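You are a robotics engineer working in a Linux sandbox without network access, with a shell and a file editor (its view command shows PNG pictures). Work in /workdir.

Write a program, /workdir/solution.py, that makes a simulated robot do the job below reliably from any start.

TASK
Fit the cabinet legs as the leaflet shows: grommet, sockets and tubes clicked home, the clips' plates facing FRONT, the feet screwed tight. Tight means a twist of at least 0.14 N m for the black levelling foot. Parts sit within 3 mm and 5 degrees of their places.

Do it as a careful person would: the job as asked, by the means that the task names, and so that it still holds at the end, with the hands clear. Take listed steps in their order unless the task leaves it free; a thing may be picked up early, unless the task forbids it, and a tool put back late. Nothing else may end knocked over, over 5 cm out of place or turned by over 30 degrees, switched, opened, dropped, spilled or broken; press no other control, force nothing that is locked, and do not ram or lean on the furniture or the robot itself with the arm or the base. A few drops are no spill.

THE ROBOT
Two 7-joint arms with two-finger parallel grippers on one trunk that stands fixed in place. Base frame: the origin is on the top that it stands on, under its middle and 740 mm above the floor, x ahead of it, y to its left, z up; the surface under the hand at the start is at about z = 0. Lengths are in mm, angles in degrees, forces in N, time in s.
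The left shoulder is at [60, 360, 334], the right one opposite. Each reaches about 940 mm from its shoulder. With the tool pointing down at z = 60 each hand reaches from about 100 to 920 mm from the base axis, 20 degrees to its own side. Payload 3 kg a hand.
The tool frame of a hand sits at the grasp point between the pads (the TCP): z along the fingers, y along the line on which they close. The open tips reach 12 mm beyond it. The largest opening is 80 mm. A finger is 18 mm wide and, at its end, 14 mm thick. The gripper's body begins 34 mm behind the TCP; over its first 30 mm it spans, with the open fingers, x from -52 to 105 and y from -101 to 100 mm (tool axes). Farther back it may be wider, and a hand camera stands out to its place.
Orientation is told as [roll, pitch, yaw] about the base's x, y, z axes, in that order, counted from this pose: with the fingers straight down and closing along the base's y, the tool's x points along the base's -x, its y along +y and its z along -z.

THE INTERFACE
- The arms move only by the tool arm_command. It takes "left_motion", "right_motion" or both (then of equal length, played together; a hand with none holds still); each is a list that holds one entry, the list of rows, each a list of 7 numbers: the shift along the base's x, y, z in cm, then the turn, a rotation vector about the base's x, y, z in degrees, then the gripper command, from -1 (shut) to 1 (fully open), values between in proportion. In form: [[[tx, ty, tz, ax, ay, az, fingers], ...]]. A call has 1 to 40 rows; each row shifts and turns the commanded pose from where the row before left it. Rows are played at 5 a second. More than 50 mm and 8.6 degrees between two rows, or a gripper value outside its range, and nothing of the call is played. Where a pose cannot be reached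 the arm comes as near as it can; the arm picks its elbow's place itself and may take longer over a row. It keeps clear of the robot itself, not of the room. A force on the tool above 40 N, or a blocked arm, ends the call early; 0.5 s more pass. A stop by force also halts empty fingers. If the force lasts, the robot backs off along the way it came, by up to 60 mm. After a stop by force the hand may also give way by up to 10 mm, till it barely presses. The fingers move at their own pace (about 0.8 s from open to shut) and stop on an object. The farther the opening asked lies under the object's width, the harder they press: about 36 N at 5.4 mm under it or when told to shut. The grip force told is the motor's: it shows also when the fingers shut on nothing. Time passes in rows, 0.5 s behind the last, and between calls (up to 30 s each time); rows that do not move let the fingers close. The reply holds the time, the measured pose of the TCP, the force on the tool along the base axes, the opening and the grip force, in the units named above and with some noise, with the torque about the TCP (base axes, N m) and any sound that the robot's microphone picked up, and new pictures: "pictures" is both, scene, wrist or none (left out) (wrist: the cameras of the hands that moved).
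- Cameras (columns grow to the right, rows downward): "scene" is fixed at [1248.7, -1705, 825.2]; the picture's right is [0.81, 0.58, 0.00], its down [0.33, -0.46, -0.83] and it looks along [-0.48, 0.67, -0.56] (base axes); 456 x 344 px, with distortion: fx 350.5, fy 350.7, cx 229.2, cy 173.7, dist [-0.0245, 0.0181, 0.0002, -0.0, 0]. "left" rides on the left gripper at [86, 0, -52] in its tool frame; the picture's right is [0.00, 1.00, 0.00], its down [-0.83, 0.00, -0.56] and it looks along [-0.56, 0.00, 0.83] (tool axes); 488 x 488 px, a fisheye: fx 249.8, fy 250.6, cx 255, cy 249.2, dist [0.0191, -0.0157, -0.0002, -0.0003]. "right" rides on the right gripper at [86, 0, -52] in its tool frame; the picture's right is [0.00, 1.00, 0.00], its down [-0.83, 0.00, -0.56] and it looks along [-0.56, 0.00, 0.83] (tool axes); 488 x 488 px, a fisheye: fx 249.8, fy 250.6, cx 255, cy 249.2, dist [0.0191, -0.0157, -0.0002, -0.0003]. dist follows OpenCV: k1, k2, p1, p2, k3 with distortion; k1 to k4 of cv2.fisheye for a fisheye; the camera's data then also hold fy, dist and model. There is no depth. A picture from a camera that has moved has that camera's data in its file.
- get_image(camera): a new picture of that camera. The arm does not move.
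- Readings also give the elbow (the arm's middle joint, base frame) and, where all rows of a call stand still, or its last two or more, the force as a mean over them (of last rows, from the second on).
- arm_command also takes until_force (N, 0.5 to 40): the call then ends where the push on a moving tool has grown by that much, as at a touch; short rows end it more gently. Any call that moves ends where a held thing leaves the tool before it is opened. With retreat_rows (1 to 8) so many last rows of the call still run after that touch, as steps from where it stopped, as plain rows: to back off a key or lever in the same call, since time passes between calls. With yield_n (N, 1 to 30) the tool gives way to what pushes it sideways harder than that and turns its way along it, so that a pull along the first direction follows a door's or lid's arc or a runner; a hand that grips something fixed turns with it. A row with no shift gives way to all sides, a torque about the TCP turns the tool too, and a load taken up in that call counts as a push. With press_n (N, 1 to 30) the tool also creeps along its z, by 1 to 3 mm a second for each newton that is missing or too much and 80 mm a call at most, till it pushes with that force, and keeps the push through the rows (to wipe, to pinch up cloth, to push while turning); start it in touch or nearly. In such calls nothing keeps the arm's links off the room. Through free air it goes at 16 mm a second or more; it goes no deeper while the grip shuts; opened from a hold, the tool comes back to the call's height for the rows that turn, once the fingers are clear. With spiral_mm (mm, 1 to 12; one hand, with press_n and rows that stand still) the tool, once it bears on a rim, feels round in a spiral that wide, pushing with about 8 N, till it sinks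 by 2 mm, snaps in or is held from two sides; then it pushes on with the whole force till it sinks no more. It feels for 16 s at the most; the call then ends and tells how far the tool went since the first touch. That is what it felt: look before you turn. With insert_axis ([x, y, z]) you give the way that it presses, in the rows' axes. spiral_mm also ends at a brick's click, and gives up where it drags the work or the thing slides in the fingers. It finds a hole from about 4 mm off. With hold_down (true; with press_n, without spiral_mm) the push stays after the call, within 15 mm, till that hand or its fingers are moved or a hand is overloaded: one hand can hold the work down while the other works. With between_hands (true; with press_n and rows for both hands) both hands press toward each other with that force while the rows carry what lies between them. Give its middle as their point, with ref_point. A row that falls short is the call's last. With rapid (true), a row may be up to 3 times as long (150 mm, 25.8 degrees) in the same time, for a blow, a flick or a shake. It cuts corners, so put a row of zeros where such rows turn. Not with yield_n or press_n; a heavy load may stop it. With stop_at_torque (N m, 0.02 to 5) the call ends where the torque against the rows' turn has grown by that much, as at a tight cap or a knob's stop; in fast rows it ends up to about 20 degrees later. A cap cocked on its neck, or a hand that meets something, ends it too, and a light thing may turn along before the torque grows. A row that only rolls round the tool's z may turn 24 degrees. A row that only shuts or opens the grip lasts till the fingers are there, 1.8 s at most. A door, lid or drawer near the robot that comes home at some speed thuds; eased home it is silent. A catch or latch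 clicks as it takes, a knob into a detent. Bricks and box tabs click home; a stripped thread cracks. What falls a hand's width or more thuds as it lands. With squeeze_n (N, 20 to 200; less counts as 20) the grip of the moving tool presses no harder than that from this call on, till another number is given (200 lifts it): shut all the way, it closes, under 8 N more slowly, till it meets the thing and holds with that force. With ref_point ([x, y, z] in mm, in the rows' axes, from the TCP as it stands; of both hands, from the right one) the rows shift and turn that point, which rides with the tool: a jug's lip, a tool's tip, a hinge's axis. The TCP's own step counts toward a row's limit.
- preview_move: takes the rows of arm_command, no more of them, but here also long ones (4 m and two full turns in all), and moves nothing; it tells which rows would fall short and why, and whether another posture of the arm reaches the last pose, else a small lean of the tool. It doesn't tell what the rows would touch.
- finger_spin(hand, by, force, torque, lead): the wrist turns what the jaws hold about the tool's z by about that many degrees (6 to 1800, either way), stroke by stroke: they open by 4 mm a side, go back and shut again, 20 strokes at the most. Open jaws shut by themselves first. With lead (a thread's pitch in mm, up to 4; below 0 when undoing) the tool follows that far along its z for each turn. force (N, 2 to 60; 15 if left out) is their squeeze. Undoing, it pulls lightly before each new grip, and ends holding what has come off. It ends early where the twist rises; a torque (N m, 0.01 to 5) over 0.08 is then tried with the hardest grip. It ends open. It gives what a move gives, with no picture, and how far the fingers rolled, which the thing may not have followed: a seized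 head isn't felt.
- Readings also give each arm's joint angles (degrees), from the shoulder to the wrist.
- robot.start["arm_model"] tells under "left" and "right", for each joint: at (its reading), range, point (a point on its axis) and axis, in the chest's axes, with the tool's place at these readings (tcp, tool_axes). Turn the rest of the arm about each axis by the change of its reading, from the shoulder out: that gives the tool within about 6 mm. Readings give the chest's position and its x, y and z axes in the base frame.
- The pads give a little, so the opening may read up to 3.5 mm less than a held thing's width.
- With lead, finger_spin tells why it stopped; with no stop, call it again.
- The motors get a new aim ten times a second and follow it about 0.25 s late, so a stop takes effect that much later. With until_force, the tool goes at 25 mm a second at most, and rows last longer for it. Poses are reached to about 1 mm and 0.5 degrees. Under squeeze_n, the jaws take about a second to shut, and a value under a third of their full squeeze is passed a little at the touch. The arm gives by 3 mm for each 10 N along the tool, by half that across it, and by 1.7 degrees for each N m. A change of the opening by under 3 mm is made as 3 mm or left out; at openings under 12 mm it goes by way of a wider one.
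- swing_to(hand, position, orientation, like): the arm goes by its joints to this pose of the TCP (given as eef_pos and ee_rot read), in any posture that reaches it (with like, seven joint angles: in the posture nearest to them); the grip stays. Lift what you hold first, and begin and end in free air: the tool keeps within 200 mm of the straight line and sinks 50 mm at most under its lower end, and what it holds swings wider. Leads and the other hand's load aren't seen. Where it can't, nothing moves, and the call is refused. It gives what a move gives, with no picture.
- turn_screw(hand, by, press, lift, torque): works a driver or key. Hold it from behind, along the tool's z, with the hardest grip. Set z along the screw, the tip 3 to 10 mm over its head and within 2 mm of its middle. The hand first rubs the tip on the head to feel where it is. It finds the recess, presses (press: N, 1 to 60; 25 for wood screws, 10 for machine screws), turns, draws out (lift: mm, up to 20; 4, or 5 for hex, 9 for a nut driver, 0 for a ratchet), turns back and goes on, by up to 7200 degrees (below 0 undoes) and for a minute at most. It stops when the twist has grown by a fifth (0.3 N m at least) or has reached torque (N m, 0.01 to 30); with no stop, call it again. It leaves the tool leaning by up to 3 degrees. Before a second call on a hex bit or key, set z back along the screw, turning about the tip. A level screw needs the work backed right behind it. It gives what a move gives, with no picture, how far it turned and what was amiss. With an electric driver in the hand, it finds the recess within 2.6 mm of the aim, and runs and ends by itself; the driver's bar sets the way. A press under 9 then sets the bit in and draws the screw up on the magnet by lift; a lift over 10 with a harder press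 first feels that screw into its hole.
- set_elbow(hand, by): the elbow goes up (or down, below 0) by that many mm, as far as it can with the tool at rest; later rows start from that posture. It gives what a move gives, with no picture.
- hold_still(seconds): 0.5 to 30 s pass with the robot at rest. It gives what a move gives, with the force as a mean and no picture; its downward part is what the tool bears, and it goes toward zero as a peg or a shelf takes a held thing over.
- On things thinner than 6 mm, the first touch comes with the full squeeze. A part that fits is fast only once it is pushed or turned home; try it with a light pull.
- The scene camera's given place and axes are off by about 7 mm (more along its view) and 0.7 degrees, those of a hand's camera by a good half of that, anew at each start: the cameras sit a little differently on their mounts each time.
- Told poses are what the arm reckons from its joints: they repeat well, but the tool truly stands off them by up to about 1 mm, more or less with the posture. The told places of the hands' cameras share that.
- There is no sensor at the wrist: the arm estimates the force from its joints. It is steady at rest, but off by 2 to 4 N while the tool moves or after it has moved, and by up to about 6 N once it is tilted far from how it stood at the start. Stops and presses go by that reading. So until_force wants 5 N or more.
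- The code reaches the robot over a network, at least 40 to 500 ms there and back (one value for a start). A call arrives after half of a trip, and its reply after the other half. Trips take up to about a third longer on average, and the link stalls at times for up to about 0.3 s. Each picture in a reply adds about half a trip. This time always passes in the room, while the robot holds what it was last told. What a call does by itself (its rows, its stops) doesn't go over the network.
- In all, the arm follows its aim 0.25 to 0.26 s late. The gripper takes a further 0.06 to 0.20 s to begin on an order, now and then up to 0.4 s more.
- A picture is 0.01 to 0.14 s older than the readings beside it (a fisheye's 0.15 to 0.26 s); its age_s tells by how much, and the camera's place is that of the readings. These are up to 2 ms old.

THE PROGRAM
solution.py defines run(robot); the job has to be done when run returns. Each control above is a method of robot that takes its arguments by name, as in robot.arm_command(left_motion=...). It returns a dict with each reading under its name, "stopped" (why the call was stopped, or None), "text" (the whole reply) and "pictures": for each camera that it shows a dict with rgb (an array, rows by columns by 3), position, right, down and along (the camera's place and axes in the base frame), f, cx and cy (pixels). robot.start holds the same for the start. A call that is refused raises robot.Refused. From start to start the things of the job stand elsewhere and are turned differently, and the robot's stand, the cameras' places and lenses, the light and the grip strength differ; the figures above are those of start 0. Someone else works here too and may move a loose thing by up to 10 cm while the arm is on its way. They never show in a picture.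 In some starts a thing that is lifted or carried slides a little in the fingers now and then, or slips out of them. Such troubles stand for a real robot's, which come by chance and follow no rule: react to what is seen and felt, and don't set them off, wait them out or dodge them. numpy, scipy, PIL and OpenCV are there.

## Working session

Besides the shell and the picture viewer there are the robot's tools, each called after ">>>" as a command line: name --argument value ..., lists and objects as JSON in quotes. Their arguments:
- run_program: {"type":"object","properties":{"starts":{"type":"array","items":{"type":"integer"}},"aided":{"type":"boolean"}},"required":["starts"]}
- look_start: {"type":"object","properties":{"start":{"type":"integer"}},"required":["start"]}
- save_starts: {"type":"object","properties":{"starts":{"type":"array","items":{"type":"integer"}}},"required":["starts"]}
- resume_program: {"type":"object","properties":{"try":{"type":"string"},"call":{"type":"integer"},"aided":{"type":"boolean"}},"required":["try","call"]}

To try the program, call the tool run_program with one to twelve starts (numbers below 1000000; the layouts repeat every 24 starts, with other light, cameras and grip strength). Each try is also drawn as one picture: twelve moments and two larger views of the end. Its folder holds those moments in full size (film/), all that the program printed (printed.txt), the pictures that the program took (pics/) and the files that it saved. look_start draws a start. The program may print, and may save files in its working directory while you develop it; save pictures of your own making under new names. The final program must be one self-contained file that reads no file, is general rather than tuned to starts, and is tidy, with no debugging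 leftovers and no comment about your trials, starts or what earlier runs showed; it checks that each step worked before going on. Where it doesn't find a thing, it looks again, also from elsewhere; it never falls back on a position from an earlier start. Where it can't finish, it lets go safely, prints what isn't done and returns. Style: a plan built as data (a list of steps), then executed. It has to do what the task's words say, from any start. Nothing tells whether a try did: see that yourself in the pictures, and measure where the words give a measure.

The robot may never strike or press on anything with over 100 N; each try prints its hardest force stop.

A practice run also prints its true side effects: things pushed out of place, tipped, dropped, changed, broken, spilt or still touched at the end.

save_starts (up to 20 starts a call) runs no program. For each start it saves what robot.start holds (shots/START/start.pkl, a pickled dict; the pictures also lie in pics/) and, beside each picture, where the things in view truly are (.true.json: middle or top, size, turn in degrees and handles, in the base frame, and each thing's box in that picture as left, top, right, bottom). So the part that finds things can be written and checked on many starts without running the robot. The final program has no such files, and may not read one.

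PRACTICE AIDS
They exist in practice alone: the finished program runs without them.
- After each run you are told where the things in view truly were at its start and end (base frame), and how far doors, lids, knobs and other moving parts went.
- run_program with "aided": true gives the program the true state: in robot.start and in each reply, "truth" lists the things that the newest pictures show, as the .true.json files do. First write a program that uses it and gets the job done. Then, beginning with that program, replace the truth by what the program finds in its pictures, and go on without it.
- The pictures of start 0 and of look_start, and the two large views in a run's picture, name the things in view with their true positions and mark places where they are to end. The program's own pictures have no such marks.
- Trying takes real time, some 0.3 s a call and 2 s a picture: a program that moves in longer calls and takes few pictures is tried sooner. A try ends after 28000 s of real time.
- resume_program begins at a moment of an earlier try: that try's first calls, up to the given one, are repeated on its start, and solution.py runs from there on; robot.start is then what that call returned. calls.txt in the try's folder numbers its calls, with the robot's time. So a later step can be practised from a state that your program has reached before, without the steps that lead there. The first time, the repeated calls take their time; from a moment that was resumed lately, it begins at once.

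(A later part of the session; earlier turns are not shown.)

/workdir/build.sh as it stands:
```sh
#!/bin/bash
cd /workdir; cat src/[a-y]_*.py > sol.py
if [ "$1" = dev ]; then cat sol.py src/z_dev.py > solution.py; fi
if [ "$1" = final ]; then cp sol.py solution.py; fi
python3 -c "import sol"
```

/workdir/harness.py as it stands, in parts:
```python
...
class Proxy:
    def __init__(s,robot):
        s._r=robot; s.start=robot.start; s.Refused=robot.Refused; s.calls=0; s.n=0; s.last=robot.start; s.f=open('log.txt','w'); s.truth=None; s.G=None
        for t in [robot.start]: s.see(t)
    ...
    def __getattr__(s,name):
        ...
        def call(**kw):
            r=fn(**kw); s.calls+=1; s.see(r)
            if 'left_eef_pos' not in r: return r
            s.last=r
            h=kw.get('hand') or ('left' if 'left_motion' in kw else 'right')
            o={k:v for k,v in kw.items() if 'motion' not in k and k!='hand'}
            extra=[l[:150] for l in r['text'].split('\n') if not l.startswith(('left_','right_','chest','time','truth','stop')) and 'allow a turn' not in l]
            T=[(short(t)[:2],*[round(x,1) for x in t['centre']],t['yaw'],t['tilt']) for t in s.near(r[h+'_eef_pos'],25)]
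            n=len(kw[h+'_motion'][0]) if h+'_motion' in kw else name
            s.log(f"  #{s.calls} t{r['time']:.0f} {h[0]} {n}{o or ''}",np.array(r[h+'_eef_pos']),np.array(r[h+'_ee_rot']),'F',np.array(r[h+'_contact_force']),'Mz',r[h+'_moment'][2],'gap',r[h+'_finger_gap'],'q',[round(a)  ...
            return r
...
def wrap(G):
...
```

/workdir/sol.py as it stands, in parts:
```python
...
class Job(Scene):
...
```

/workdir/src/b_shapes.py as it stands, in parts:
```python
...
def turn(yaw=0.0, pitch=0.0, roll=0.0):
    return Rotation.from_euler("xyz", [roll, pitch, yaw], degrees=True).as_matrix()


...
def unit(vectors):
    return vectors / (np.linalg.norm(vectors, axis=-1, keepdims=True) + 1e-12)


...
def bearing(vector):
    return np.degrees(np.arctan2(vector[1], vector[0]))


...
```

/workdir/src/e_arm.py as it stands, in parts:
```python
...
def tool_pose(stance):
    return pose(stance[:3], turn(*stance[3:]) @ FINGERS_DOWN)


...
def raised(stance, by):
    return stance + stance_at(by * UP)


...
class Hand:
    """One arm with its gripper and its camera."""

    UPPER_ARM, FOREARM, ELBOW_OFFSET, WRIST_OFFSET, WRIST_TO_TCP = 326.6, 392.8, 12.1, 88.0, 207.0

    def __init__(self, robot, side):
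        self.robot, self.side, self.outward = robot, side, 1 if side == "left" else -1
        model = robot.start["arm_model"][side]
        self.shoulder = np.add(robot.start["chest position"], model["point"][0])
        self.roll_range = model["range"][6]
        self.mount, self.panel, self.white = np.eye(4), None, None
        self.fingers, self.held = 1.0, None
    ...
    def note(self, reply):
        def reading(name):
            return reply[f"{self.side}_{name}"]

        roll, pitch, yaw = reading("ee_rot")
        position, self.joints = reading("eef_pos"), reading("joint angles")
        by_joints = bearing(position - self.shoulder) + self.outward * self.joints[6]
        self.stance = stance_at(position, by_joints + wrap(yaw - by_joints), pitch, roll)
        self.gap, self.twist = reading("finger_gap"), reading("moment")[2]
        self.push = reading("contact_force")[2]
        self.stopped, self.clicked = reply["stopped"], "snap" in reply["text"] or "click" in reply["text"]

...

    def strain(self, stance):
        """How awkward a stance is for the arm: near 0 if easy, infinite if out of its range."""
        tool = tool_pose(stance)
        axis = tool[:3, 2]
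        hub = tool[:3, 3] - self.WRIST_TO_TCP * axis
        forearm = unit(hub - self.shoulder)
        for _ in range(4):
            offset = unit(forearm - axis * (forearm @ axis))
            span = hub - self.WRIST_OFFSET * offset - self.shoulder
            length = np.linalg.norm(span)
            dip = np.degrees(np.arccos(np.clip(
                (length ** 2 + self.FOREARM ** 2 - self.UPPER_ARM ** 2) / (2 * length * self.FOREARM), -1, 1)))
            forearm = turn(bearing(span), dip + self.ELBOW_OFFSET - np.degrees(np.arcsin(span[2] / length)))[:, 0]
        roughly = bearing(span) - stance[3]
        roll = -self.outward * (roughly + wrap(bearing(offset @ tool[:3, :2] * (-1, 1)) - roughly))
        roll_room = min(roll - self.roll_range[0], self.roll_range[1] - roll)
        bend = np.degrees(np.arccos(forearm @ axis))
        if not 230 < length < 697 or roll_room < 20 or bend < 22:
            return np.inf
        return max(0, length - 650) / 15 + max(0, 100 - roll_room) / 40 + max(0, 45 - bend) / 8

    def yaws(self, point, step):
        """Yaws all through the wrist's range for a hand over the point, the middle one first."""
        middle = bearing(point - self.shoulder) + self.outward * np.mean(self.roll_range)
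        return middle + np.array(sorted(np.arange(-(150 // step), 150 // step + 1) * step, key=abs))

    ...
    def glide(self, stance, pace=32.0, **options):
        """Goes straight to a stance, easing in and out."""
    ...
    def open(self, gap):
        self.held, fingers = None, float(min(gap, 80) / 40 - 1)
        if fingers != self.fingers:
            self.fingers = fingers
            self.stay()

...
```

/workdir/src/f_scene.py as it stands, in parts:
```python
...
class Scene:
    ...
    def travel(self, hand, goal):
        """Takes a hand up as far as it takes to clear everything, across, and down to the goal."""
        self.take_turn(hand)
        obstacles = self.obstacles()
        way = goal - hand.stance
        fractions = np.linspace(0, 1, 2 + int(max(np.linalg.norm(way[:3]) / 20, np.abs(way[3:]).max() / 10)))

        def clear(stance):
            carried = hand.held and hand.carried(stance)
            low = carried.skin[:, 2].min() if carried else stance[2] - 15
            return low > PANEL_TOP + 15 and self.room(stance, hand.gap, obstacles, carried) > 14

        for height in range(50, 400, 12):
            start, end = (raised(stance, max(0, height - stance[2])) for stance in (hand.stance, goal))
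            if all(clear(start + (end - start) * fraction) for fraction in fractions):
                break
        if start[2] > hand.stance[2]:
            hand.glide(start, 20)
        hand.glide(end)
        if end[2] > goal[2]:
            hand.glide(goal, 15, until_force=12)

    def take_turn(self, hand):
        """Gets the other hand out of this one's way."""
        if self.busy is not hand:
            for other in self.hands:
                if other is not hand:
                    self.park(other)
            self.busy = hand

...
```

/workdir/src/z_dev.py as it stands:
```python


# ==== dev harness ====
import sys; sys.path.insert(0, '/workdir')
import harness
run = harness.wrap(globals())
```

```bash
cd /workdir; grep -v '^  #' runs/014_start2/log.txt | head -32 | cut -c1-200; tail -1 runs/014_start2/log.txt; grep -A22 'STEP click_in' runs/014_start2/log.txt | head -24 | cut -c1-250
```

```text
STEP find_panel at call 0
PANEL right [479.7  11.2  27. ] 0.11 mount [ 1.1 -2.8  5.6]
PANEL left [479.9  11.   27. ] -0.22 mount [-1.1 -1.7  1. ]
STEP find_parts at call 14
SURVEY [521.4 380.8  27. ]
   found tube [374.5 401.   53. ] tilt 0.0 sup 0.79 ERR [-0.5  1.  -0. ] ttilt 0
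   found foot [645.1 403.   30. ] tilt 0.0 sup 0.73 ERR [ 0.1 -0.   0. ] ttilt 0
   found foot [690.5 301.6  30. ] tilt 0.0 sup 0.72 ERR [ 0.5 -0.4  0. ] ttilt 0
   found tube [374.1 315.9  53. ] tilt 0.0 sup 0.72 ERR [-0.9  0.9  0. ] ttilt 0
   found foot [527.7 322.6  30. ] tilt 0.0 sup 0.72 ERR [-0.3  0.6  0. ] ttilt 0
   found tube [449.3 315.5  53. ] tilt 0.0 sup 0.71 ERR [-0.7  0.5 -0. ] ttilt 0
   found tube [450.  400.8  53. ] tilt 0.0 sup 0.71 ERR [-0.   0.8  0. ] ttilt 0
   found foot [434.5 481.9  18.2] tilt 61.5 sup 0.67 ERR [ 0.5  0.9 -1.8] ttilt 61
SURVEY [ 518.5 -359.2   27. ]
   found grommet [ 654.6 -338.8   22. ] tilt 0.0 sup 0.74 ERR [-0.4  1.2  0. ] ttilt 0
   found clip [ 559.7 -294.1   17. ] tilt 0.0 sup 0.71 yaw 0.2 ERR [-0.2  1.   0. ] ttilt 0 tyaw 0.0
   found clip [ 559.8 -388.8   17. ] tilt 0.0 sup 0.70 yaw 0.1 ERR [-0.1  1.3  0. ] ttilt 0 tyaw 0.0
   found socket [ 474.5 -293.8   28. ] tilt 0.0 sup 0.65 ERR [-0.5  1.2 -1. ] ttilt 0
   found socket [ 474.9 -388.9   28. ] tilt 0.0 sup 0.62 ERR [-0.1  1.1 -1. ] ttilt 0
   found socket [ 379.8 -294.1   28. ] tilt 0.0 sup 0.61 ERR [-0.2  0.9 -1. ] ttilt 0
   found socket [ 380.1 -388.9   28. ] tilt 0.0 sup 0.61 ERR [ 0.1  1.1 -1. ] ttilt 0
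STEP click_in grommet middle at call 31
GRASP right [ 654.6 -338.8   38.    32.     0.     0. ] open 67 swing 0 merit -6.9
REFIND grommet [ 654.6 -339.    22.2] tilt 0.0 sup 0.68 ERR [-0.4  1.   0.2] ttilt 0 moved [ 0.  -0.2  0.2]
HOLD grommet [538.1  51.6  65.1] tilt 0.2 sup 1.00 ERR [-0.9  1.6  0.1] ttilt 0 sup 0.65 shift [-1.8 -0.4  0.1]
GRASP right [540.   51.9  56.   85.6   0.    0. ] open 67 swing 0 merit -1.0
REFIND grommet [540.3  51.7  39.9] tilt 0.0 sup 0.80 ERR [-0.7  0.7 -0.1] ttilt 0 moved [ 0.3 -0.2 -0.1]
HOLD grommet [539.9  51.5  65.4] tilt 0.0 sup 1.00 ERR [-1.1  1.5 -0.6] ttilt 0 sup 0.67 shift [-0.2 -0.5  0.1]
GRASP right [540.2  51.4  56.  145.6   0.    0. ] open 67 swing 0 merit -1.0
REFIND grommet [540.   51.4  40. ] tilt 0.0 sup 0.74 ERR [-1.   1.4  0. ] ttilt 0 moved [-0.2  0.1  0. ]
HOLD grommet [538.   51.2  65.1] tilt 0.2 sup 1.00 ERR [-0.   1.2  0.1] ttilt 0 sup 0.71 shift [1.3 1.  0.1]
GRASP right [540.1  50.9  56.   85.6   0.    0. ] open 67 swing 0 merit -1.0
END 255 calls 46 pics 764 s real 35 cpu
STEP click_in grommet middle at call 31
GRASP right [ 654.6 -338.8   38.    32.     0.     0. ] open 67 swing 0 merit -6.9
  #32 t98 r 22 [ 654.9 -338.5   70.8] [ 0.2  0.1 32.3] F [-0.9  0.8  0.6] Mz -0.02 gap 79.9 q [138, -43, -136, 114, -45, 42, -1]   T [('gr', 655.0, -340.0, 22.0, 90.0, 0)]
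  #33 t99 r 2 [ 654.9 -338.5   70.8] [ 0.2  0.1 31.8] F [-0.8  1.   1.2] Mz 0.0 gap 67.0 q [139, -43, -136, 114, -45, 42, -1]   T [('gr', 655.0, -340.0, 22.0, 90.0, 0)]
  #34 pic 14
REFIND grommet [ 654.6 -339.    22.2] tilt 0.0 sup 0.68 ERR [-0.4  1.   0.2] ttilt 0 moved [ 0.  -0.2  0.2]
  #35 t101 r 5 [ 654.5 -338.6   63.1] [ 0.2  0.1 32.3] F [-0.8  1.1  1.8] Mz 0.03 gap 67.0 q [139, -44, -136, 114, -46, 42, -1]   T [('gr', 655.0, -340.0, 22.0, 90.0, 0)]
  #36 t104 r 8{'until_force': 6.0} [ 654.2 -339.5   37.7] [-0.3  0.1 31.9] F [-1.3 -0.5 -0.3] Mz 0.13 gap 67.0 q [138, -48, -136, 112, -52, 41, 3]   T [('gr', 655.0, -340.0, 22.0, 90.0, 0)]
  #37 t106 r 3 [ 654.3 -339.4   37.7] [-0.2 -0.4 31.9] F [-0.9  0.   0.2] Mz 0.08 gap 43.9 q [138, -48, -136, 112, -52, 41, 3]   T [('gr', 655.0, -339.0, 22.0, 90.0, 0)]
  #38 t108 r 7 [ 654.5 -339.1   51.2] [-0.2 -0.3 31.8] F [1.1 0.5 0.3] Mz -0.12 gap 43.9 q [137, -47, -135, 113, -51, 42, 2]   T [('gr', 655.0, -339.0, 35.0, 90.0, 0)]
  #39 t110 r 6 [ 654.4 -339.1   74.1] [-0.2 -0.3 31.9] F [-0.4 -0.1  0.2] Mz 0.03 gap 43.9 q [135, -45, -132, 114, -49, 44, 1]   T [('gr', 655.0, -338.0, 58.0, 90.0, 0)]
  #40 t115 r 19 [539.7  49.9  80.7] [ -0.2  -0.3 145.7] F [0.5 0.4 0.7] Mz 0.09 gap 43.9 q [164, -67, -112, 104, -71, 64, -68]   T [('gr', 539.0, 50.0, 65.0, -156.0, 0)]
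  #41 pic 15
HOLD grommet [538.1  51.6  65.1] tilt 0.2 sup 1.00 ERR [-0.9  1.6  0.1] ttilt 0 sup 0.65 shift [-1.8 -0.4  0.1]
  #42 t118 r 5 [541.3  49.8  67.7] [ -0.2  -0.3 145.7] F [-0.1  1.3 -0.2] Mz 0.15 gap 43.9 q [164, -69, -112, 103, -73, 64, -67]   T [('gr', 541.0, 50.0, 52.0, -156.0, 0)]
  #43 t120 r 6{'until_force': 5} [541.6  50.2  55.5] [ -0.2  -0.3 145.7] F [-1.4 -0.9  1.7] Mz 0.08 gap 43.9 q [164, -71, -113, 102, -74, 64, -67] STOP stopped in row 6 (right hand): the force on the tool changed by as much as was asked; the commande
  #44 t121 r 2 [541.6  50.1  55.4] [ -0.2  -0.2 145.7] F [-1.3 -1.   1. ] Mz 0.08 gap 64.1 q [164, -71, -113, 102, -74, 64, -67]   T [('gr', 541.0, 51.0, 40.0, -156.0, 0)]
  #45 t123 r 7 [542.1  49.9  82.7] [ -0.2  -0.2 145.7] F [-1.5  0.6  2.1] Mz -0.15 gap 64.1 q [163, -69, -110, 103, -72, 66, -67]   T [('gr', 541.0, 51.0, 40.0, -156.0, 0)]
GRASP right [540.   51.9  56.   85.6   0.    0. ] open 67 swing 0 merit -1.0
  #46 t127 r 12 [539.7  52.   88.7] [ 0.  -0.1 85.7] F [-3.8  1.1  1.4] Mz 0.04 gap 64.1 q [164, -66, -112, 103, -70, 65, -8]   T [('gr', 541.0, 51.0, 40.0, -156.0, 0)]
  #47 t128 r 2 [539.7  52.   88.7] [ 0.  -0.1 85.7] F [-3.8  1.1  1.3] Mz 0.03 gap 67.0 q [164, -66, -112, 103, -70, 65, -8]   T [('gr', 541.0, 51.0, 40.0, -156.0, 0)]
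  #48 pic 16
REFIND grommet [540.3  51.7  39.9] tilt 0.0 sup 0.80 ERR [-0.7  0.7 -0.1] ttilt 0 moved [ 0.3 -0.2 -0.1]
--
```

```bash
cd /workdir; grep '^  #' runs/014_start2/log.txt | grep -v pic | head -18 | sed 's/F \[.* q /q /; s/T .*//' | cut -c1-150; ls -l --time-style=+%T runs/014_start2/p??.pkl | awk '{printf "%s ", $6}'; cat runs/014_start2/calls.txt | head -5
```

```text
  #1 t3 l 10 [399.5 559.6 319.8] [ 0.  -0.1 44.9] q [-37, -26, 6, 147, 3, 59, 12]   
  #2 t5 r 7 [529.9  -0.5 339.7] [ 0.   9.7 -0.1] q [28, 12, 8, 100, 4, 75, 35]   
  #4 t8 r 11 [515.  -82.9 159.2] [ 0.2  0.3 30.3] q [23, 13, 8, 130, -3, 37, 3]   
  #6 t12 r 13 [450.1 -70.1 127.3] [ -0.3 -10.1 -30.1] q [40, 10, -3, 142, -21, 26, 86]   
  #8 t18 r 21 [ 398.7 -560.3  319.5] [  0.1   0.  -44.8] q [10, -34, -38, 146, -22, 63, 33]   
  #9 t23 l 22 [529.9  11.2 338.5] [ 0.1 10.   0.3] q [-2, 14, 41, 102, -3, 75, 40]   
  #11 t27 l 11 [514.9 103.  159.9] [ -0.1   0.2 -30.2] q [-12, 15, 40, 132, -15, 38, 10]   
  #13 t31 l 13 [447.8  89.9 127.3] [  0.1 -10.2  30. ] q [8, 10, 26, 144, -31, 26, 92]   
  #15 t35 l 14 [517.1 357.4 256.2] [ 0.2 -9.9 77.4] q [-9, -10, 12, 143, -11, 46, 88]   
  #17 t40 l 15 [497.6 381.7 256.3] [-0.2 -9.9 -2.3] q [4, -17, -7, 152, -2, 35, -4]   
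  #19 t44 l 15 [518.1 404.5 255.5] [  0.  -10.  -82.4] q [17, -10, -25, 141, 8, 48, -96]   
  #21 t48 l 15 [543.2 388.1 255. ] [   0.1  -10.1 -162.6] q [21, 0, -25, 129, 3, 61, -168]   
  #23 t66 l 32 [401.  559.6 318.7] [-0.2 -0.2 45. ] q [-22, -26, -8, 147, -4, 59, 18]   
  #24 t70 r 13 [ 513.4 -335.9  255.7] [  0.1 -10.2 -75.2] q [16, -11, -11, 143, -17, 47, 92]   
  #26 t74 r 15 [ 494.4 -361.2  255.8] [ -0.1 -10.    4.9] q [28, -20, -30, 153, -15, 36, 6]   
  #28 t78 r 15 [ 516.1 -383.   255.7] [ 0.1 -9.8 85.3] q [54, -18, -59, 142, -8, 48, -84]   
  #30 t83 r 15 [ 541.7 -364.9  255.7] [ -0.3 -10.  165.1] q [86, -12, -86, 129, -10, 62, -158]   
  #32 t98 r 22 [ 654.9 -338.5   70.8] [ 0.2  0.1 32.3] q [138, -43, -136, 114, -45, 42, -1]   
21:19:27 21:19:31 21:19:36 21:19:44 21:19:47 21:19:50 21:19:54 21:19:58 21:20:01 21:20:05 21:20:32 21:20:37 21:20:41 21:20:46 21:21:10 21:21:37 21:21:57 21:22:22 21:22:39 21:23:06 21:23:25 21:23:51 21:24:13 21:24:40 21:25:00 21:25:24 21:25:40 21:26:01 21:26:16 21:26:37 21:26:55 21:27:17 21:27:36 21:28:01 21:28:21 21:28:46 21:29:06 21:29:27 21:29:44 21:30:05 21:30:21 21:30:39 21:30:54 21:31:14 21:31:30 21:31:54 1 2.7 s arm_command
2 4.9 s arm_command
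3 5.2 s get_image
4 8.5 s arm_command
5 8.8 s get_image
```

```bash
cd /workdir; python3 - <<'E'
s=open('src/e_arm.py').read()
a=s.index('    def strain('); b=s.index('    def yaws(')
s=s[:a]+'''    def posture(self, stance):
        """Roughly the joint angles for a stance with the elbow up, and how far out the wrist is."""
        def corner(a, b, opposite):
            return np.degrees(np.arccos(np.clip((a * a + b * b - opposite ** 2) / (2 * a * b), -1, 1)))

        tool = tool_pose(stance)
        axis = tool[:3, 2]
        span = hub = tool[:3, 3] - self.WRIST_TO_TCP * axis - self.shoulder
        for _ in range(4):
            length, rise = np.linalg.norm(span), np.degrees(np.arcsin(unit(span)[2]))
            forearm, hinge, _ = turn(bearing(span), corner(length, self.FOREARM, self.UPPER_ARM) + 12.1 - rise).T
            offset = unit(forearm - axis * (forearm @ axis) + np.cross(axis, hinge))
            span = hub - self.WRIST_OFFSET * offset
        roughly = bearing(span) - stance[3]
        roll = roughly + wrap(bearing(offset @ tool[:3, :2] * (-1, 1)) - roughly)
        return [-self.outward * bearing(span), 75.4 - rise - corner(length, self.UPPER_ARM, self.FOREARM), 0.0,
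                206.8 - corner(self.UPPER_ARM, self.FOREARM, length), 0.0,
                bearing((forearm @ axis, forearm @ offset)), -self.outward * roll], length

    def strain(self, stance):
        """How awkward a stance is for the arm: near 0 if easy, infinite if out of its range."""
        joints, length = self.posture(stance)
        roll_room = min(joints[6] - self.roll_range[0], self.roll_range[1] - joints[6])
        if not 240 < length < 697 or roll_room < 20 or joints[5] < -15:
            return np.inf
        return max(0, length - 650) / 15 + max(0, 100 - roll_room) / 40 + max(0, 15 - joints[5]) / 8

    @property
    def twisted(self):
        """Whether the arm has wandered from its posture with the elbow up."""
        return abs(self.joints[2]) > 38 and np.abs(self.stance[4:]).max() < 25

    def straighten(self):
        """Takes the posture with the elbow up again. It needs free air all round."""
        joints = [float(angle) for angle in self.posture(self.stance)[0]]
        x, y, z, yaw, pitch, roll = map(float, self.stance)
        try:
            self.note(self.robot.swing_to(hand=self.side, position=[x, y, z],
                                          orientation=[roll, pitch, wrap(yaw)], like=joints))
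        except self.robot.Refused:
            self.note(self.robot.set_elbow(hand=self.side, by=100))

'''+s[b:]
s=s.replace("UPPER_ARM, FOREARM, ELBOW_OFFSET, WRIST_OFFSET, WRIST_TO_TCP = 326.6, 392.8, 12.1, 88.0, 207.0","UPPER_ARM, FOREARM, WRIST_OFFSET, WRIST_TO_TCP = 326.6, 392.8, 88.0, 207.0")
s=s.replace("by_joints = bearing(position - self.shoulder) + self.outward * self.joints[6]","by_joints = bearing(position - self.shoulder) + self.outward * self.joints[6]")
open('src/e_arm.py','w').write(s)
s=open('src/f_scene.py').read()
s=s.replace('''        self.take_turn(hand)
        obstacles = self.obstacles()
''','''        self.take_turn(hand)
        self.untwist(hand)
        obstacles = self.obstacles()
''')
s=s.replace('''        hand.glide(end)
        if end[2] > goal[2]:
            hand.glide(goal, 15, until_force=12)
''','''        hand.glide(end)
        if abs(hand.joints[2]) > 70:
            self.untwist(hand)
        if hand.stance[2] > goal[2] + 2:
            hand.glide(goal, 15)

    def untwist(self, hand):
        if hand.twisted:
            hand.glide(raised(hand.stance, max(0, 220 + 70 * bool(hand.held) - hand.stance[2])), 25)
            hand.straighten()
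''')
open('src/f_scene.py','w').write(s)
s=open('harness.py').read()
s=s.replace('''t{r['time']:.0f} {h[0]}''','''t{r['time']:.0f}/{time.time()-s.t0:.0f} {h[0]}''').replace("s._r=robot;","s._r=robot; s.t0=time.time();")
open('harness.py','w').write(s)
E
./build.sh dev; python3 - <<'E'
from off import *
class R: start=pickle.load(open('shots/0/start.pkl','rb'))
j=Job(R)
for h in j.hands: print(np.array(h.posture(h.stance)[0]),h.joints)
h=j.hands[0]
for s in ([450.1,-70.1,127.3,-30,-10,0],[420,10,44,80,0,0],[380,-395,42,40,0,0]): print(np.array(h.posture(np.array(s))[0]),h.posture(np.array(s))[1])
h=j.hands[1]
for s in ([375,360,30,0,-20,0],[375,360,30,180,45,0],[375,360,30,0,45,0],[375,360,30,-90,45,0],[500,0,100,-130,75,0],[500,0,100,50,75,0]): print(np.array(h.posture(np.array(s))[0]),h.posture(np.array(s))[1])
E
```

```text
[43.28 24.56  0.   90.82  0.   64.65 43.19] [39.7, 24.6, 4.3, 90.8, -2.0, 64.6, 44.4]
[-28.13 -27.96   0.   142.72   0.    65.26 -28.04] [-28.6, -28.0, 0.4, 142.7, 0.2, 65.2, -28.2]
[ 39.51  10.05   0.   142.74   0.    24.78  75.33] 385.6595129976832
[ 45.79  26.42   0.   132.75   0.    20.93 -34.21] 436.3958686133604
[ -6.2   10.4    0.   167.66   0.     2.04 -46.2 ] 248.91264735958845
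[ -0.04  25.35   0.   173.88   0.   -39.14  -0.06] 213.47719528968096
[-26.88  34.04   0.   168.11   0.   -14.91 274.42] 246.35508661572263
[ -0.03  25.62   0.   137.93   0.    61.55  -0.01] 410.46306213595346
[ 19.63  18.67   0.   158.33   0.    41.95 -34.23] 301.40789611200546
[ 58.4   43.22   0.   104.97   0.    86.64 -32.36] 559.9615992191185
[ 20.19  43.83   0.   103.68   0.    87.6   32.01] 564.9751502845331
```

```bash
cd /workdir; sed -i 's/if not 240 < length < 697/if not 228 < length < 697/; s/return max(0, length - 650) \/ 15 + /return max(0, length - 650, 270 - length) \/ 15 + /' src/e_arm.py; ./build.sh dev
```

```text
(no output)
```

>>> run_program --starts '[1,2,6,9]' --aided true

```text
start 1: the program ran to its end; ended at 890 s after 420 calls; force stops 0; side effects: none; picture: runs/015_start1/film.png
truly, at the start (base frame, mm): white plinth clip middle [566.0, -345.0, 17.0], turned 90.0 degrees; white plinth clip middle [566.0, -440.0, 17.0], turned 90.0 degrees; grey leg socket middle [380.0, -345.0, 29.0], turned 90.0 degrees; black leg tube middle [392.0, 260.0, 27.0], turned -67.0 degrees; black levelling foot middle [547.0, 279.0, 30.0], turned 89.0 degrees; grey leg socket middle [380.0, -440.0, 29.0], turned 90.0 degrees; black leg tube middle [392.0, 364.0, 27.0], turned -178.0 degrees; black levelling foot middle [556.0, 430.0, 20.0], turned -44.0 degrees; grey leg socket middle [475.0, -345.0, 29.0], turned 90.0 degrees; black leg tube middle [450.0, 265.0, 53.0], turned 90.0 degrees; black levelling foot middle [687.0, 258.0, 30.0], turned 17.0 degrees; grey leg socket middle [475.0, -440.0, 29.0], turned 90.0 degrees; black leg tube middle [450.0, 350.0, 53.0], turned 90.0 degrees; black levelling foot middle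 [641.0, 428.0, 20.0], turned -173.0 degrees; white waste grommet middle [655.0, -390.0, 22.0], turned 90.0 degrees; cabinet bottom panel middle [480.0, -40.0, 18.0], turned 90.0 degrees
truly, at the end (base frame, mm): white plinth clip middle [567.0, 142.0, 63.0], turned 98.0 degrees; white plinth clip middle [567.0, -219.0, 63.0], turned 89.0 degrees; grey leg socket middle [561.0, -220.0, 36.0], turned 91.0 degrees; black leg tube middle [396.0, 141.0, 76.0], turned 31.0 degrees; black levelling foot middle [561.0, -219.0, 130.0], turned 94.0 degrees; grey leg socket middle [397.0, -220.0, 37.0], turned 96.0 degrees; black leg tube middle [561.0, 141.0, 75.0], turned 10.0 degrees; black levelling foot middle [396.0, 142.0, 130.0], turned 142.0 degrees; grey leg socket middle [561.0, 140.0, 36.0], turned 90.0 degrees; black leg tube middle [397.0, -220.0, 76.0], turned 84.0 degrees; black levelling foot middle [397.0, -219.0, 130.0], turned 11.0 degrees; grey leg socket middle [397.0, 140.0, 37.0], turned 95.0 degrees; black leg tube middle [561.0, -219.0, 75.0], turned 87.0 degrees; black levelling foot middle [561.0, 141.0, 130.0], turned 33.0 degrees; white waste grommet middle [419.0, -40.0, 28.0], turned 90.0 degrees; green work shorts middle [539.0, -795.0, 33.0], its own corners (two of the hem, then the upper outer ends) [[591.0, -803.0, 1.0], [586.0, -686.0, 1.0], [478.0, -672.0, 3.0], [451.0, -821.0, 3.0]], the middle of its top edge [523.0, -716.0, 1.0], 18% lying open

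start 2: the program ran to its end; ended at 840 s after 359 calls; force stops 0; side effects: none; picture: runs/015_start2/film.png
truly, at the start (base frame, mm): white plinth clip middle [566.0, -295.0, 17.0], turned 90.0 degrees; white plinth clip middle [566.0, -390.0, 17.0], turned 90.0 degrees; grey leg socket middle [380.0, -295.0, 29.0], turned 90.0 degrees; black leg tube middle [375.0, 315.0, 53.0], turned 90.0 degrees; black levelling foot middle [528.0, 322.0, 30.0], turned -124.0 degrees; grey leg socket middle [380.0, -390.0, 29.0], turned 90.0 degrees; black leg tube middle [375.0, 400.0, 53.0], turned 90.0 degrees; black levelling foot middle [434.0, 481.0, 20.0], turned -176.0 degrees; grey leg socket middle [475.0, -295.0, 29.0], turned 90.0 degrees; black leg tube middle [450.0, 315.0, 53.0], turned 90.0 degrees; black levelling foot middle [690.0, 302.0, 30.0], turned 58.0 degrees; grey leg socket middle [475.0, -390.0, 29.0], turned 90.0 degrees; black leg tube middle [450.0, 400.0, 53.0], turned 90.0 degrees; black levelling foot middle [645.0, 403.0, 30.0], turned 90.0 degrees; white waste grommet middle [655.0, -340.0, 22.0], turned 90.0 degrees; cabinet bottom panel middle [480.0, 10.0, 18.0], turned 90.0 degrees
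truly, at the end (base frame, mm): white plinth clip middle [566.0, 190.0, 63.0], turned 90.0 degrees; white plinth clip middle [567.0, -169.0, 63.0], turned 91.0 degrees; grey leg socket middle [562.0, -169.0, 36.0], turned 89.0 degrees; black leg tube middle [398.0, -169.0, 75.0], turned 84.0 degrees; black levelling foot middle [561.0, -169.0, 129.0], turned -122.0 degrees; grey leg socket middle [398.0, -170.0, 36.0], turned 93.0 degrees; black leg tube middle [397.0, 191.0, 75.0], turned 86.0 degrees; black levelling foot middle [397.0, 191.0, 129.0], turned 15.0 degrees; grey leg socket middle [561.0, 190.0, 36.0], turned 87.0 degrees; black leg tube middle [561.0, -169.0, 75.0], turned 95.0 degrees; black levelling foot middle [398.0, -169.0, 129.0], turned 50.0 degrees; grey leg socket middle [397.0, 190.0, 36.0], turned 106.0 degrees; black leg tube middle [561.0, 191.0, 75.0], turned 96.0 degrees; black levelling foot middle [561.0, 191.0, 129.0], turned 97.0 degrees; white waste grommet middle [419.0, 10.0, 28.0], turned 89.0 degrees; green work shorts middle [540.0, -744.0, 33.0], its own corners (two of the hem, then the upper outer ends) [[592.0, -753.0, 1.0], [587.0, -635.0, 1.0], [478.0, -621.0, 3.0], [452.0, -771.0, 3.0]], the middle of its top edge [523.0, -666.0, 1.0], 18% lying open

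start 6: the program ran to its end; ended at 923 s after 403 calls; force stops 0; side effects: none; picture: runs/015_start6/film.png
truly, at the start (base frame, mm): white plinth clip middle [561.0, -212.0, 17.0], turned -171.0 degrees; white plinth clip middle [566.0, -290.0, 17.0], turned 90.0 degrees; grey leg socket middle [380.0, -195.0, 29.0], turned 90.0 degrees; black leg tube middle [389.0, 415.0, 27.0], turned -56.0 degrees; black levelling foot middle [550.0, 413.0, 30.0], turned 90.0 degrees; grey leg socket middle [380.0, -290.0, 29.0], turned 90.0 degrees; black leg tube middle [375.0, 500.0, 53.0], turned 90.0 degrees; black levelling foot middle [574.0, 579.0, 21.0], turned -159.0 degrees; grey leg socket middle [475.0, -195.0, 29.0], turned 90.0 degrees; black leg tube middle [450.0, 415.0, 53.0], turned 90.0 degrees; black levelling foot middle [674.0, 415.0, 30.0], turned -76.0 degrees; grey leg socket middle [475.0, -290.0, 29.0], turned 90.0 degrees; black leg tube middle [455.0, 489.0, 27.0], turned -69.0 degrees; black levelling foot middle [654.0, 554.0, 30.0], turned 175.0 degrees; white waste grommet middle [655.0, -240.0, 22.0], turned 90.0 degrees; cabinet bottom panel middle [480.0, 110.0, 18.0], turned 90.0 degrees
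truly, at the end (base frame, mm): white plinth clip middle [561.0, -212.0, 17.0], turned -171.0 degrees; white plinth clip middle [566.0, -290.0, 17.0], turned 90.0 degrees; grey leg socket middle [397.0, 290.0, 37.0], turned 94.0 degrees; black leg tube middle [492.0, 10.0, 45.0], turned -9.0 degrees; black levelling foot middle [550.0, 413.0, 30.0], turned 90.0 degrees; grey leg socket middle [562.0, -70.0, 36.0], turned 83.0 degrees; black leg tube middle [562.0, -70.0, 75.0], turned 84.0 degrees; black levelling foot middle [574.0, 579.0, 21.0], turned -159.0 degrees; grey leg socket middle [561.0, 290.0, 36.0], turned 106.0 degrees; black leg tube middle [398.0, -71.0, 75.0], turned 90.0 degrees; black levelling foot middle [674.0, 415.0, 30.0], turned -76.0 degrees; grey leg socket middle [398.0, -71.0, 36.0], turned 93.0 degrees; black leg tube middle [561.0, 290.0, 75.0], turned 11.0 degrees; black levelling foot middle [654.0, 554.0, 30.0], turned 175.0 degrees; white waste grommet middle [420.0, 110.0, 28.0], turned 111.0 degrees; cabinet bottom panel middle [480.0, 110.0, 18.0], turned 90.0 degrees
a grommet is not where it was
a tube slipped out of the fingers
a tube is not where it was
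a tube is not where it was
a tube is not where it was
a tube is not where it was

start 9: the program ran to its end; ended at 543 s after 237 calls; force stops 0; side effects: none; picture: runs/015_start9/film.png
truly, at the start (base frame, mm): white plinth clip middle [570.0, -399.0, 17.0], turned -138.0 degrees; white plinth clip middle [566.0, -490.0, 17.0], turned 90.0 degrees; grey leg socket middle [380.0, -395.0, 29.0], turned 90.0 degrees; black leg tube middle [371.0, 200.0, 27.0], turned 142.0 degrees; black levelling foot middle [561.0, 249.0, 30.0], turned 8.0 degrees; grey leg socket middle [380.0, -490.0, 29.0], turned 90.0 degrees; black leg tube middle [389.0, 300.0, 27.0], turned 91.0 degrees; black levelling foot middle [527.0, 340.0, 30.0], turned 177.0 degrees; grey leg socket middle [475.0, -395.0, 29.0], turned 90.0 degrees; black leg tube middle [452.0, 183.0, 27.0], turned 32.0 degrees; black levelling foot middle [689.0, 246.0, 30.0], turned -155.0 degrees; grey leg socket middle [475.0, -490.0, 29.0], turned 90.0 degrees; black leg tube middle [455.0, 314.0, 27.0], turned -176.0 degrees; black levelling foot middle [642.0, 338.0, 30.0], turned 150.0 degrees; white waste grommet middle [655.0, -440.0, 22.0], turned 90.0 degrees; joinery job board middle [515.0, -90.0, 10.0], turned 90.0 degrees
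truly, at the end (base frame, mm): white plinth clip middle [570.0, -399.0, 17.0], turned -139.0 degrees; white plinth clip middle [566.0, -490.0, 17.0], turned 90.0 degrees; grey leg socket middle [397.0, -270.0, 36.0], turned 94.0 degrees; black leg tube middle [369.0, 198.0, 27.0], turned -128.0 degrees; black levelling foot middle [561.0, 249.0, 30.0], turned 8.0 degrees; grey leg socket middle [561.0, -270.0, 36.0], turned 125.0 degrees; black leg tube middle [386.0, 300.0, 27.0], turned -179.0 degrees; black levelling foot middle [527.0, 340.0, 30.0], turned 177.0 degrees; grey leg socket middle [561.0, 90.0, 36.0], turned 86.0 degrees; black leg tube middle [451.0, 184.0, 27.0], turned 122.0 degrees; black levelling foot middle [689.0, 246.0, 30.0], turned -155.0 degrees; grey leg socket middle [398.0, 90.0, 37.0], turned 100.0 degrees; black leg tube middle [455.0, 315.0, 27.0], turned 94.0 degrees; black levelling foot middle [642.0, 338.0, 30.0], turned 150.0 degrees; white waste grommet middle [419.0, -90.0, 28.0], turned 90.0 degrees; cabinet leg leaflet middle [202.0, -36.0, 133.0], turned 92.0 degrees
a tube is not where it was
a tube is not where it was
a tube is not where it was
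a tube is not where it was
```

```bash
cd /workdir; tail -qn1 runs/015*/log.txt; for s in 1 2 6 9; do ls -l --time-style=+%T runs/015_start$s/p00.pkl runs/015_start$s/log.txt | awk '{printf "%s ", $6}'; done; echo; grep -c swing_to runs/015*/log.txt; grep -v '^  #' runs/015_start1/log.txt | grep -v found | sed 's/ tilt / t/; s/ttilt/tt/; s/  */ /g' | cut -c1-110 | tail -n +7
```

```text
END 420 calls 84 pics 1671 s real 43 cpu
END 359 calls 65 pics 1633 s real 38 cpu
END 403 calls 105 pics 1584 s real 76 cpu
END 237 calls 67 pics 918 s real 57 cpu
22:02:34 21:34:48 22:01:56 21:34:48 22:01:07 21:34:48 21:50:01 21:34:49 
runs/015_start1/log.txt:8
runs/015_start2/log.txt:8
runs/015_start6/log.txt:14
runs/015_start9/log.txt:14
STEP click_in grommet middle at call 33
GRASP right [ 653.9 -389.7 38. 27.1 0. 0. ] open 67 swing 0 merit 10.2
REFIND grommet [ 654.1 -390. 22.2] t0.0 sup 0.70 ERR [-0.9 -0. 0.2] tt 0 moved [ 0.2 -0.3 0.2]
HOLD grommet [418.1 -39.6 89.5] t0.0 sup 1.00 ERR [-0.9 0.4 0.5] tt 0 sup 0.62 shift [-0.1 0.8 0.2]
REFIND hole [418.9 -39.6 27. ] t0.0 sup 0.83 moved [0. 0.1 0. ]
REFIND grommet [419.3 -39.7 28. ] t0.0 sup 0.73 ERR [-0.7 0.3 0. ] tt 0 moved [0.4 0.1 0. ]
STEP click_in socket left front at call 51
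GRASP right [ 473.9 -344.6 41. 47.1 0. 0. ] open 67 swing 0 merit 10.4
REFIND socket [ 474.7 -344.1 28.1] t0.0 sup 0.57 ERR [-0.3 0.9 -0.9] tt 0 moved [0.8 0.5 0.1]
HOLD socket [560.2 140.4 96. ] t0.3 sup 1.00 ERR [ 0.2 1.4 -1. ] tt 0 sup 0.62 shift [-0.7 0.5 -0. ]
REFIND hole [561.3 140.3 27. ] t0.0 sup 0.60 moved [ 0.5 -0.1 -0. ]
REFIND socket [561.6 140.7 35.1] t0.0 sup 0.73 ERR [-0.4 0.7 -0.9] tt 0 moved [ 0.9 0.3 -1.9]
STEP click_in socket left rear at call 69
GRASP right [ 474.1 -439.5 41. 34.1 0. 0. ] open 67 swing 0 merit 8.9
REFIND socket [ 474.9 -439.1 28.1] t0.0 sup 0.57 ERR [-0.1 0.9 -0.9] tt 0 moved [0.9 0.3 0.1]
HOLD socket [396.8 141.4 97. ] t0.1 sup 1.00 ERR [ 1.8 1.4 -2. ] tt 1 sup 0.55 shift [-1.4 0.3 0. ]
REFIND hole [397. 140.2 27. ] t0.0 sup 0.61 moved [ 0.3 -0. -0. ]
REFIND socket [397.4 140.7 35.4] t0.0 sup 0.76 ERR [ 0.4 0.7 -0.6] tt 0 moved [ 0.7 0.5 -1.6]
STEP click_in socket right front at call 90
GRASP right [ 379.1 -344.7 41. 47.7 0. 0. ] open 67 swing 0 merit 7.7
REFIND socket [ 379.3 -343.8 28.1] t0.0 sup 0.58 ERR [-0.7 1.2 -0.9] tt 0 moved [0.3 0.9 0.1]
HOLD socket [ 561.5 -218.1 96.7] t0.7 sup 1.00 ERR [ 0.5 0.9 -0.3] tt 0 sup 0.76 shift [-0.6 0.6 -0.5]
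REFIND hole [ 561.4 -219.8 27. ] t0.0 sup 0.65 moved [ 0.3 -0.2 -0. ]
REFIND socket [ 561.3 -219.8 35.5] t0.0 sup 0.72 ERR [-0.7 0.2 -0.5] tt 1 moved [ 0.3 -0.1 -1.5]
STEP click_in socket right rear at call 108
GRASP right [ 379.2 -439.7 41. 1. 0. 0. ] open 67 swing 0 merit 5.9
REFIND socket [ 379.9 -439.7 28.1] t0.0 sup 0.62 ERR [-0.1 0.3 -0.9] tt 0 moved [0.8 0.1 0.1]
HOLD socket [ 396.9 -219.3 96.7] t0.1 sup 1.00 ERR [ 0.9 0.7 -0.3] tt 0 sup 0.73 shift [-0.4 0.1 -0. ]
REFIND hole [ 396.6 -220.2 27. ] t0.0 sup 0.64 moved [-0.5 -0.4 -0. ]
REFIND socket [ 396.4 -219.8 36.5] t0.0 sup 0.61 ERR [-0.6 0.2 -0.5] tt 2 moved [-0.6 -0. -0.5]
STEP click_in tube right rear at call 126
GRASP right [449.7 265.1 87. 103.1 0. 0. ] open 58 swing 0 merit 10.9
REFIND tube [448.9 265.7 52.9] t0.0 sup 0.61 ERR [-1.1 0.7 -0.1] tt 0 moved [-0.8 0.7 -0.1]
HOLD tube [ 396.9 -217. 146.9] t3.0 sup 1.00 ERR [-1.1 3. -2.1] tt 1 sup 0.69 shift [-2.5 0.3 1.6]
REFIND socket [ 396. -219.6 37. ] t0.0 sup 0.72 ERR [-1. 0.4 -0. ] tt 2 moved [-1. 0.1 -0. ]
REFIND tube [ 396.8 -221.1 74.4] t0.0 sup 0.67 ERR [-1.2 0.9 -1.6] tt 2 moved [-0.2 -1.3 -1.1]
STEP click_in tube right front at call 144
GRASP left [449.8 349.9 87. -46.5 0. 0. ] open 58 swing 0 merit 5.6
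REFIND tube [450.1 349.6 52.8] t0.0 sup 0.75 ERR [ 0.1 -0.4 -0.2] tt 0 moved [ 0.3 -0.3 -0.2]
HOLD tube [ 562.8 -221.7 150.5] t0.1 sup 1.00 ERR [-0.2 -0.7 -0.5] tt 0 sup 0.66 shift [-0.5 -0.4 0. ]
REFIND socket [ 561.4 -220.7 37. ] t0.0 sup 0.86 ERR [-0.6 -0.7 1. ] tt 1 moved [-0.4 -0.7 -0. ]
REFIND tube [ 562. -221.4 74.4] t0.0 sup 0.81 ERR [ 0. -1.4 -0.6] tt 0 moved [ 0.3 -1.4 -1.1]
STEP click_in tube left front at call 163
GRASP left [ 401.9 369.5 29. -147.7 -20. 0. ] open 58 swing 90 merit -25.5
INSPECT tube [389.8 366.7 27. ] t90.0 sup 0.57 ERR [-0.2 -0.3 0. ] tt 90 heading 31
GRASP left [ 400. 372.9 29. -148.8 -20. 0. ] open 58 swing 90 merit -25.6
REFIND tube [389.5 366.7 26.8] t90.0 sup 0.73 ERR [-0.5 -0.3 -0.2] tt 90 moved [-0.2 0. -0.2]
HOLD tube [499.9 -40.1 96.7] t0.2 sup 1.00 ERR [-1.1 -1.1 0.7] tt 0 sup 0.71 shift [ 1. -0.5 1.2]
GRASP left [500. -39.7 105. -87.2 0. 0. ] open 58 swing 0 merit 16.0
REFIND tube [500.9 -38.9 70.7] t0.0 sup 0.75 ERR [-0.1 0.1 -0.3] tt 0 moved [ 0.9 0.8 -0.3]
HOLD tube [561.8 139.4 149.3] t0.4 sup 1.00 ERR [-0.2 -0.6 -0.7] tt 0 sup 0.71 shift [-0.6 0.2 0.1]
REFIND socket [561.5 139.5 37. ] t0.0 sup 0.80 ERR [ 0.5 -0.5 1. ] tt 0 moved [-0.7 -0.5 -0. ]
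REFIND tube [561.3 139. 74.1] t0.0 sup 0.71 ERR [-0.7 -1. -0.9] tt 0 moved [-1. -1. -1.4]
STEP click_in tube left rear at call 213
GRASP left [386.5 269.7 29. -60.2 -15. 0. ] open 58 swing 90 merit -27.8
INSPECT tube [388.9 256.8 27. ] t90.0 sup 0.53 ERR [-1.1 -1.2 0. ] tt 90 heading 120
GRASP left [383. 267.2 29. -60.4 -15. 0. ] open 58 swing 90 merit -28.0
REFIND tube [389.3 257.4 26.9] t90.0 sup 0.69 ERR [-0.7 -0.6 -0.1] tt 90 moved [ 0.4 0.6 -0.1]
HOLD tube [500. -81.4 97.3] t0.4 sup 1.00 ERR [ 0. -1.4 0.3] tt 0 sup 0.62 shift [ 1.2 -0.8 0.9]
GRASP left [499.4 -80.4 105. -90.1 0. 0. ] open 58 swing 0 merit 15.3
REFIND tube [499.5 -79.6 70.7] t0.0 sup 0.78 ERR [-0.5 -0.6 -0.3] tt 0 moved [ 0. 0.8 -0.3]
HOLD tube [397.4 137.5 149.7] t2.7 sup 1.00 ERR [-0.6 -2.5 -1.3] tt 0 sup 0.7 shift [-2.3 -0.1 0.6]
REFIND socket [397.6 139.5 36.9] t0.0 sup 0.83 ERR [-0.4 -0.5 0.9] tt 0 moved [-0.7 -0.7 -0.1]
REFIND tube [397.2 140.6 74.8] t0.0 sup 0.73 ERR [-0.8 -0.4 -1.2] tt 1 moved [-1. 0.4 -0.7]
STEP slip_on clip left front at call 268
GRASP right [ 565.2 -344.7 28. 90.2 0. 0. ] open 79.7 swing 0 merit 7.9
REFIND clip [ 559.3 -344.5 17.1] t0.0 sup 0.77 yaw -0.1 ERR [-0.6 0.5 0.1] tt 0 tyaw 0.0 moved [0.2 0.2 0.1]
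HOLD clip [559.6 139.5 178.2] t0.1 sup 1.00 yaw 0.9 ERR [-0.3 0.6 0.2] tt 0 tyaw 0.0 sup 0.61 shift [0.4 1. 0.
REFIND tube [560.8 139.4 75.4] t0.0 sup 0.70 ERR [-1.2 -0.6 0.4] tt 0 moved [ 0.1 -0.9 -0.1]
REFIND clip [563. 143.3 62.4] t0.0 sup 0.41 yaw 0.1 ERR [ 1.1 2.3 -0.6] tt 0 tyaw 7.0 moved [ 2.3 2.9 -1.6]
STEP slip_on clip right front at call 285
GRASP right [ 558.9 -439.6 28. -0.2 0. 0. ] open 67 swing 0 merit 9.3
REFIND clip [ 558.9 -439.7 17. ] t0.0 sup 0.80 yaw 0.4 ERR [-1. 0.3 -0. ] tt 0 tyaw 0.0 moved [-0.1 -0.1 -0. ]
HOLD clip [ 561.4 -219.2 177.7] t0.0 sup 1.00 yaw -0.1 ERR [-1.5 -0.2 -0.3] tt 0 tyaw 0.0 sup 0.67 shift [-0. 
REFIND tube [ 560.7 -220.5 75.4] t0.0 sup 0.69 ERR [-1.3 -0.5 0.4] tt 0 moved [-0.3 -0.9 -0.1]
REFIND clip [ 560. -219.7 65. ] t0.0 sup 0.56 yaw 0.1 ERR [-1.9 0.3 2. ] tt 0 tyaw -1.0 moved [-1. -0.1 1. ]
STEP screw_in foot right rear at call 302
GRASP left [687.5 257.4 44. -54.3 0. 0. ] open 76 swing 0 merit 9.0
REFIND foot [687.7 257. 29.7] t0.0 sup 0.50 ERR [ 0.7 -1. -0.3] tt 0 moved [ 0.3 -0.4 -0.3]
HOLD foot [ 398.4 -222.8 189.7] t0.6 sup 1.00 ERR [ 1.4 -3.8 -1.3] tt 0 sup 0.52 shift [-2.8 -0.7 1.3]
REFIND tube [ 398. -222.6 75.4] t0.0 sup 0.75 ERR [-0. -1.6 -0.6] tt 1 moved [ 0.2 -2.8 -0.1]
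REFIND foot [ 399.9 -223.4 121.6] t0.0 sup 0.29 ERR [ 2.9 -3.4 -8.4] tt 0 moved [ 2.2 -3.6 1.3]
STEP screw_in foot right front at call 319
GRASP left [546.8 279.4 44. -54.4 0. 0. ] open 76 swing 0 merit 8.7
REFIND foot [547.2 278.4 29.7] t0.0 sup 0.43 ERR [ 0.2 -0.6 -0.3] tt 0 moved [ 0.4 -1. -0.3]
HOLD foot [ 563.3 -223. 189.4] t0.6 sup 1.00 ERR [ 1.3 -2. -0.6] tt 0 sup 0.49 shift [-2.6 -0.2 1.1]
REFIND tube [ 561.2 -220.3 75.4] t0.0 sup 0.79 ERR [ 0.2 -0.3 0.4] tt 0 moved [-0.6 -0.3 -0.1]
REFIND foot [ 564.1 -222.7 121.7] t0.0 sup 0.34 ERR [ 4.1 -3.7 -8.3] tt 1 moved [ 2.3 -2.7 1.4]
STEP screw_in foot left front at call 338
GRASP left [640.7 440.4 28.3 90.8 50. 0. ] open 64 swing -62 merit -34.0
INSPECT foot [640.8 428.2 20.3] t62.1 sup 0.62 ERR [-0.2 0.2 0.3] tt 61 heading 91
GRASP left [640.5 440.5 28.8 91.2 50. 0. ] open 64 swing -62 merit -33.9
REFIND foot [641.8 427.5 20.1] t62.1 sup 0.56 ERR [ 0.8 -0.5 0.1] tt 61 moved [ 1.1 -0.6 -0.2]
HOLD foot [501. -82.3 72.8] t1.1 sup 1.00 ERR [ 0. -1.3 -0.2] tt 2 sup 0.41 shift [-2.3 0.2 -0.2]
GRASP left [500.4 -80.5 62. -75. 0. 0. ] open 76 swing 0 merit 15.3
REFIND foot [500.2 -79.9 47.7] t0.0 sup 0.47 ERR [-0.8 -0.9 -0.3] tt 0 moved [-0.2 0.6 -0.3]
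HOLD foot [563.1 138.7 188.9] t1.0 sup 1.00 ERR [ 0.1 -2.3 -1.1] tt 0 sup 0.56 shift [-2. -0.5 0.9]
REFIND tube [561. 139.5 75.4] t0.0 sup 0.74 ERR [-1. -0.5 0.4] tt 0 moved [-1.2 -0.5 -0.1]
REFIND foot [562.9 137.6 122.5] t0.0 sup 0.33 ERR [ 1.9 -3.4 -7.5] tt 1 moved [ 0.6 -2.4 2.2]
STEP screw_in foot left rear at call 376
GRASP left [560.8 442. 27.4 69.3 40. 0. ] open 76 swing -63 merit -23.3
INSPECT foot [557.2 430.6 19.9] t61.3 sup 0.64 ERR [ 0.2 -0.4 -0.1] tt 60 heading 67
GRASP left [562.1 441.9 28.6 66.8 45. 0. ] open 76 swing -61 merit -23.0
REFIND foot [557.3 429.9 19.8] t61.3 sup 0.61 ERR [ 0.3 -1.1 -0.2] tt 60 moved [ 0. -0.7 -0.2]
HOLD foot [ 500.2 -122.5 73.9] t1.3 sup 1.00 ERR [ 0.2 -2.5 -0.1] tt 1 sup 0.48 shift [-2.5 -0. -0.1]
GRASP left [ 500.4 -120.3 62. -47.5 0. 0. ] open 76 swing 0 merit 9.5
REFIND foot [ 500.7 -119.5 47.8] t0.0 sup 0.50 ERR [ 0.7 -0.5 -0.2] tt 0 moved [ 0.3 0.8 -0.2]
HOLD foot [398.6 139.4 190.7] t0.8 sup 1.00 ERR [ 0.6 -1.6 -0.3] tt 1 sup 0.46 shift [-0.9 -0.3 0.7]
REFIND tube [396.9 141.1 75.4] t0.0 sup 0.75 ERR [-0.1 0.1 -0.6] tt 1 moved [-1.4 0.9 -0.1]
REFIND foot [399.5 137.7 121.5] t0.0 sup 0.33 ERR [ 3.5 -4.3 -8.5] tt 1 moved [ 1.2 -2.5 1.2]
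STEP clear_hands at call 419
END 420 calls 84 pics 1671 s real 43 cpu
```

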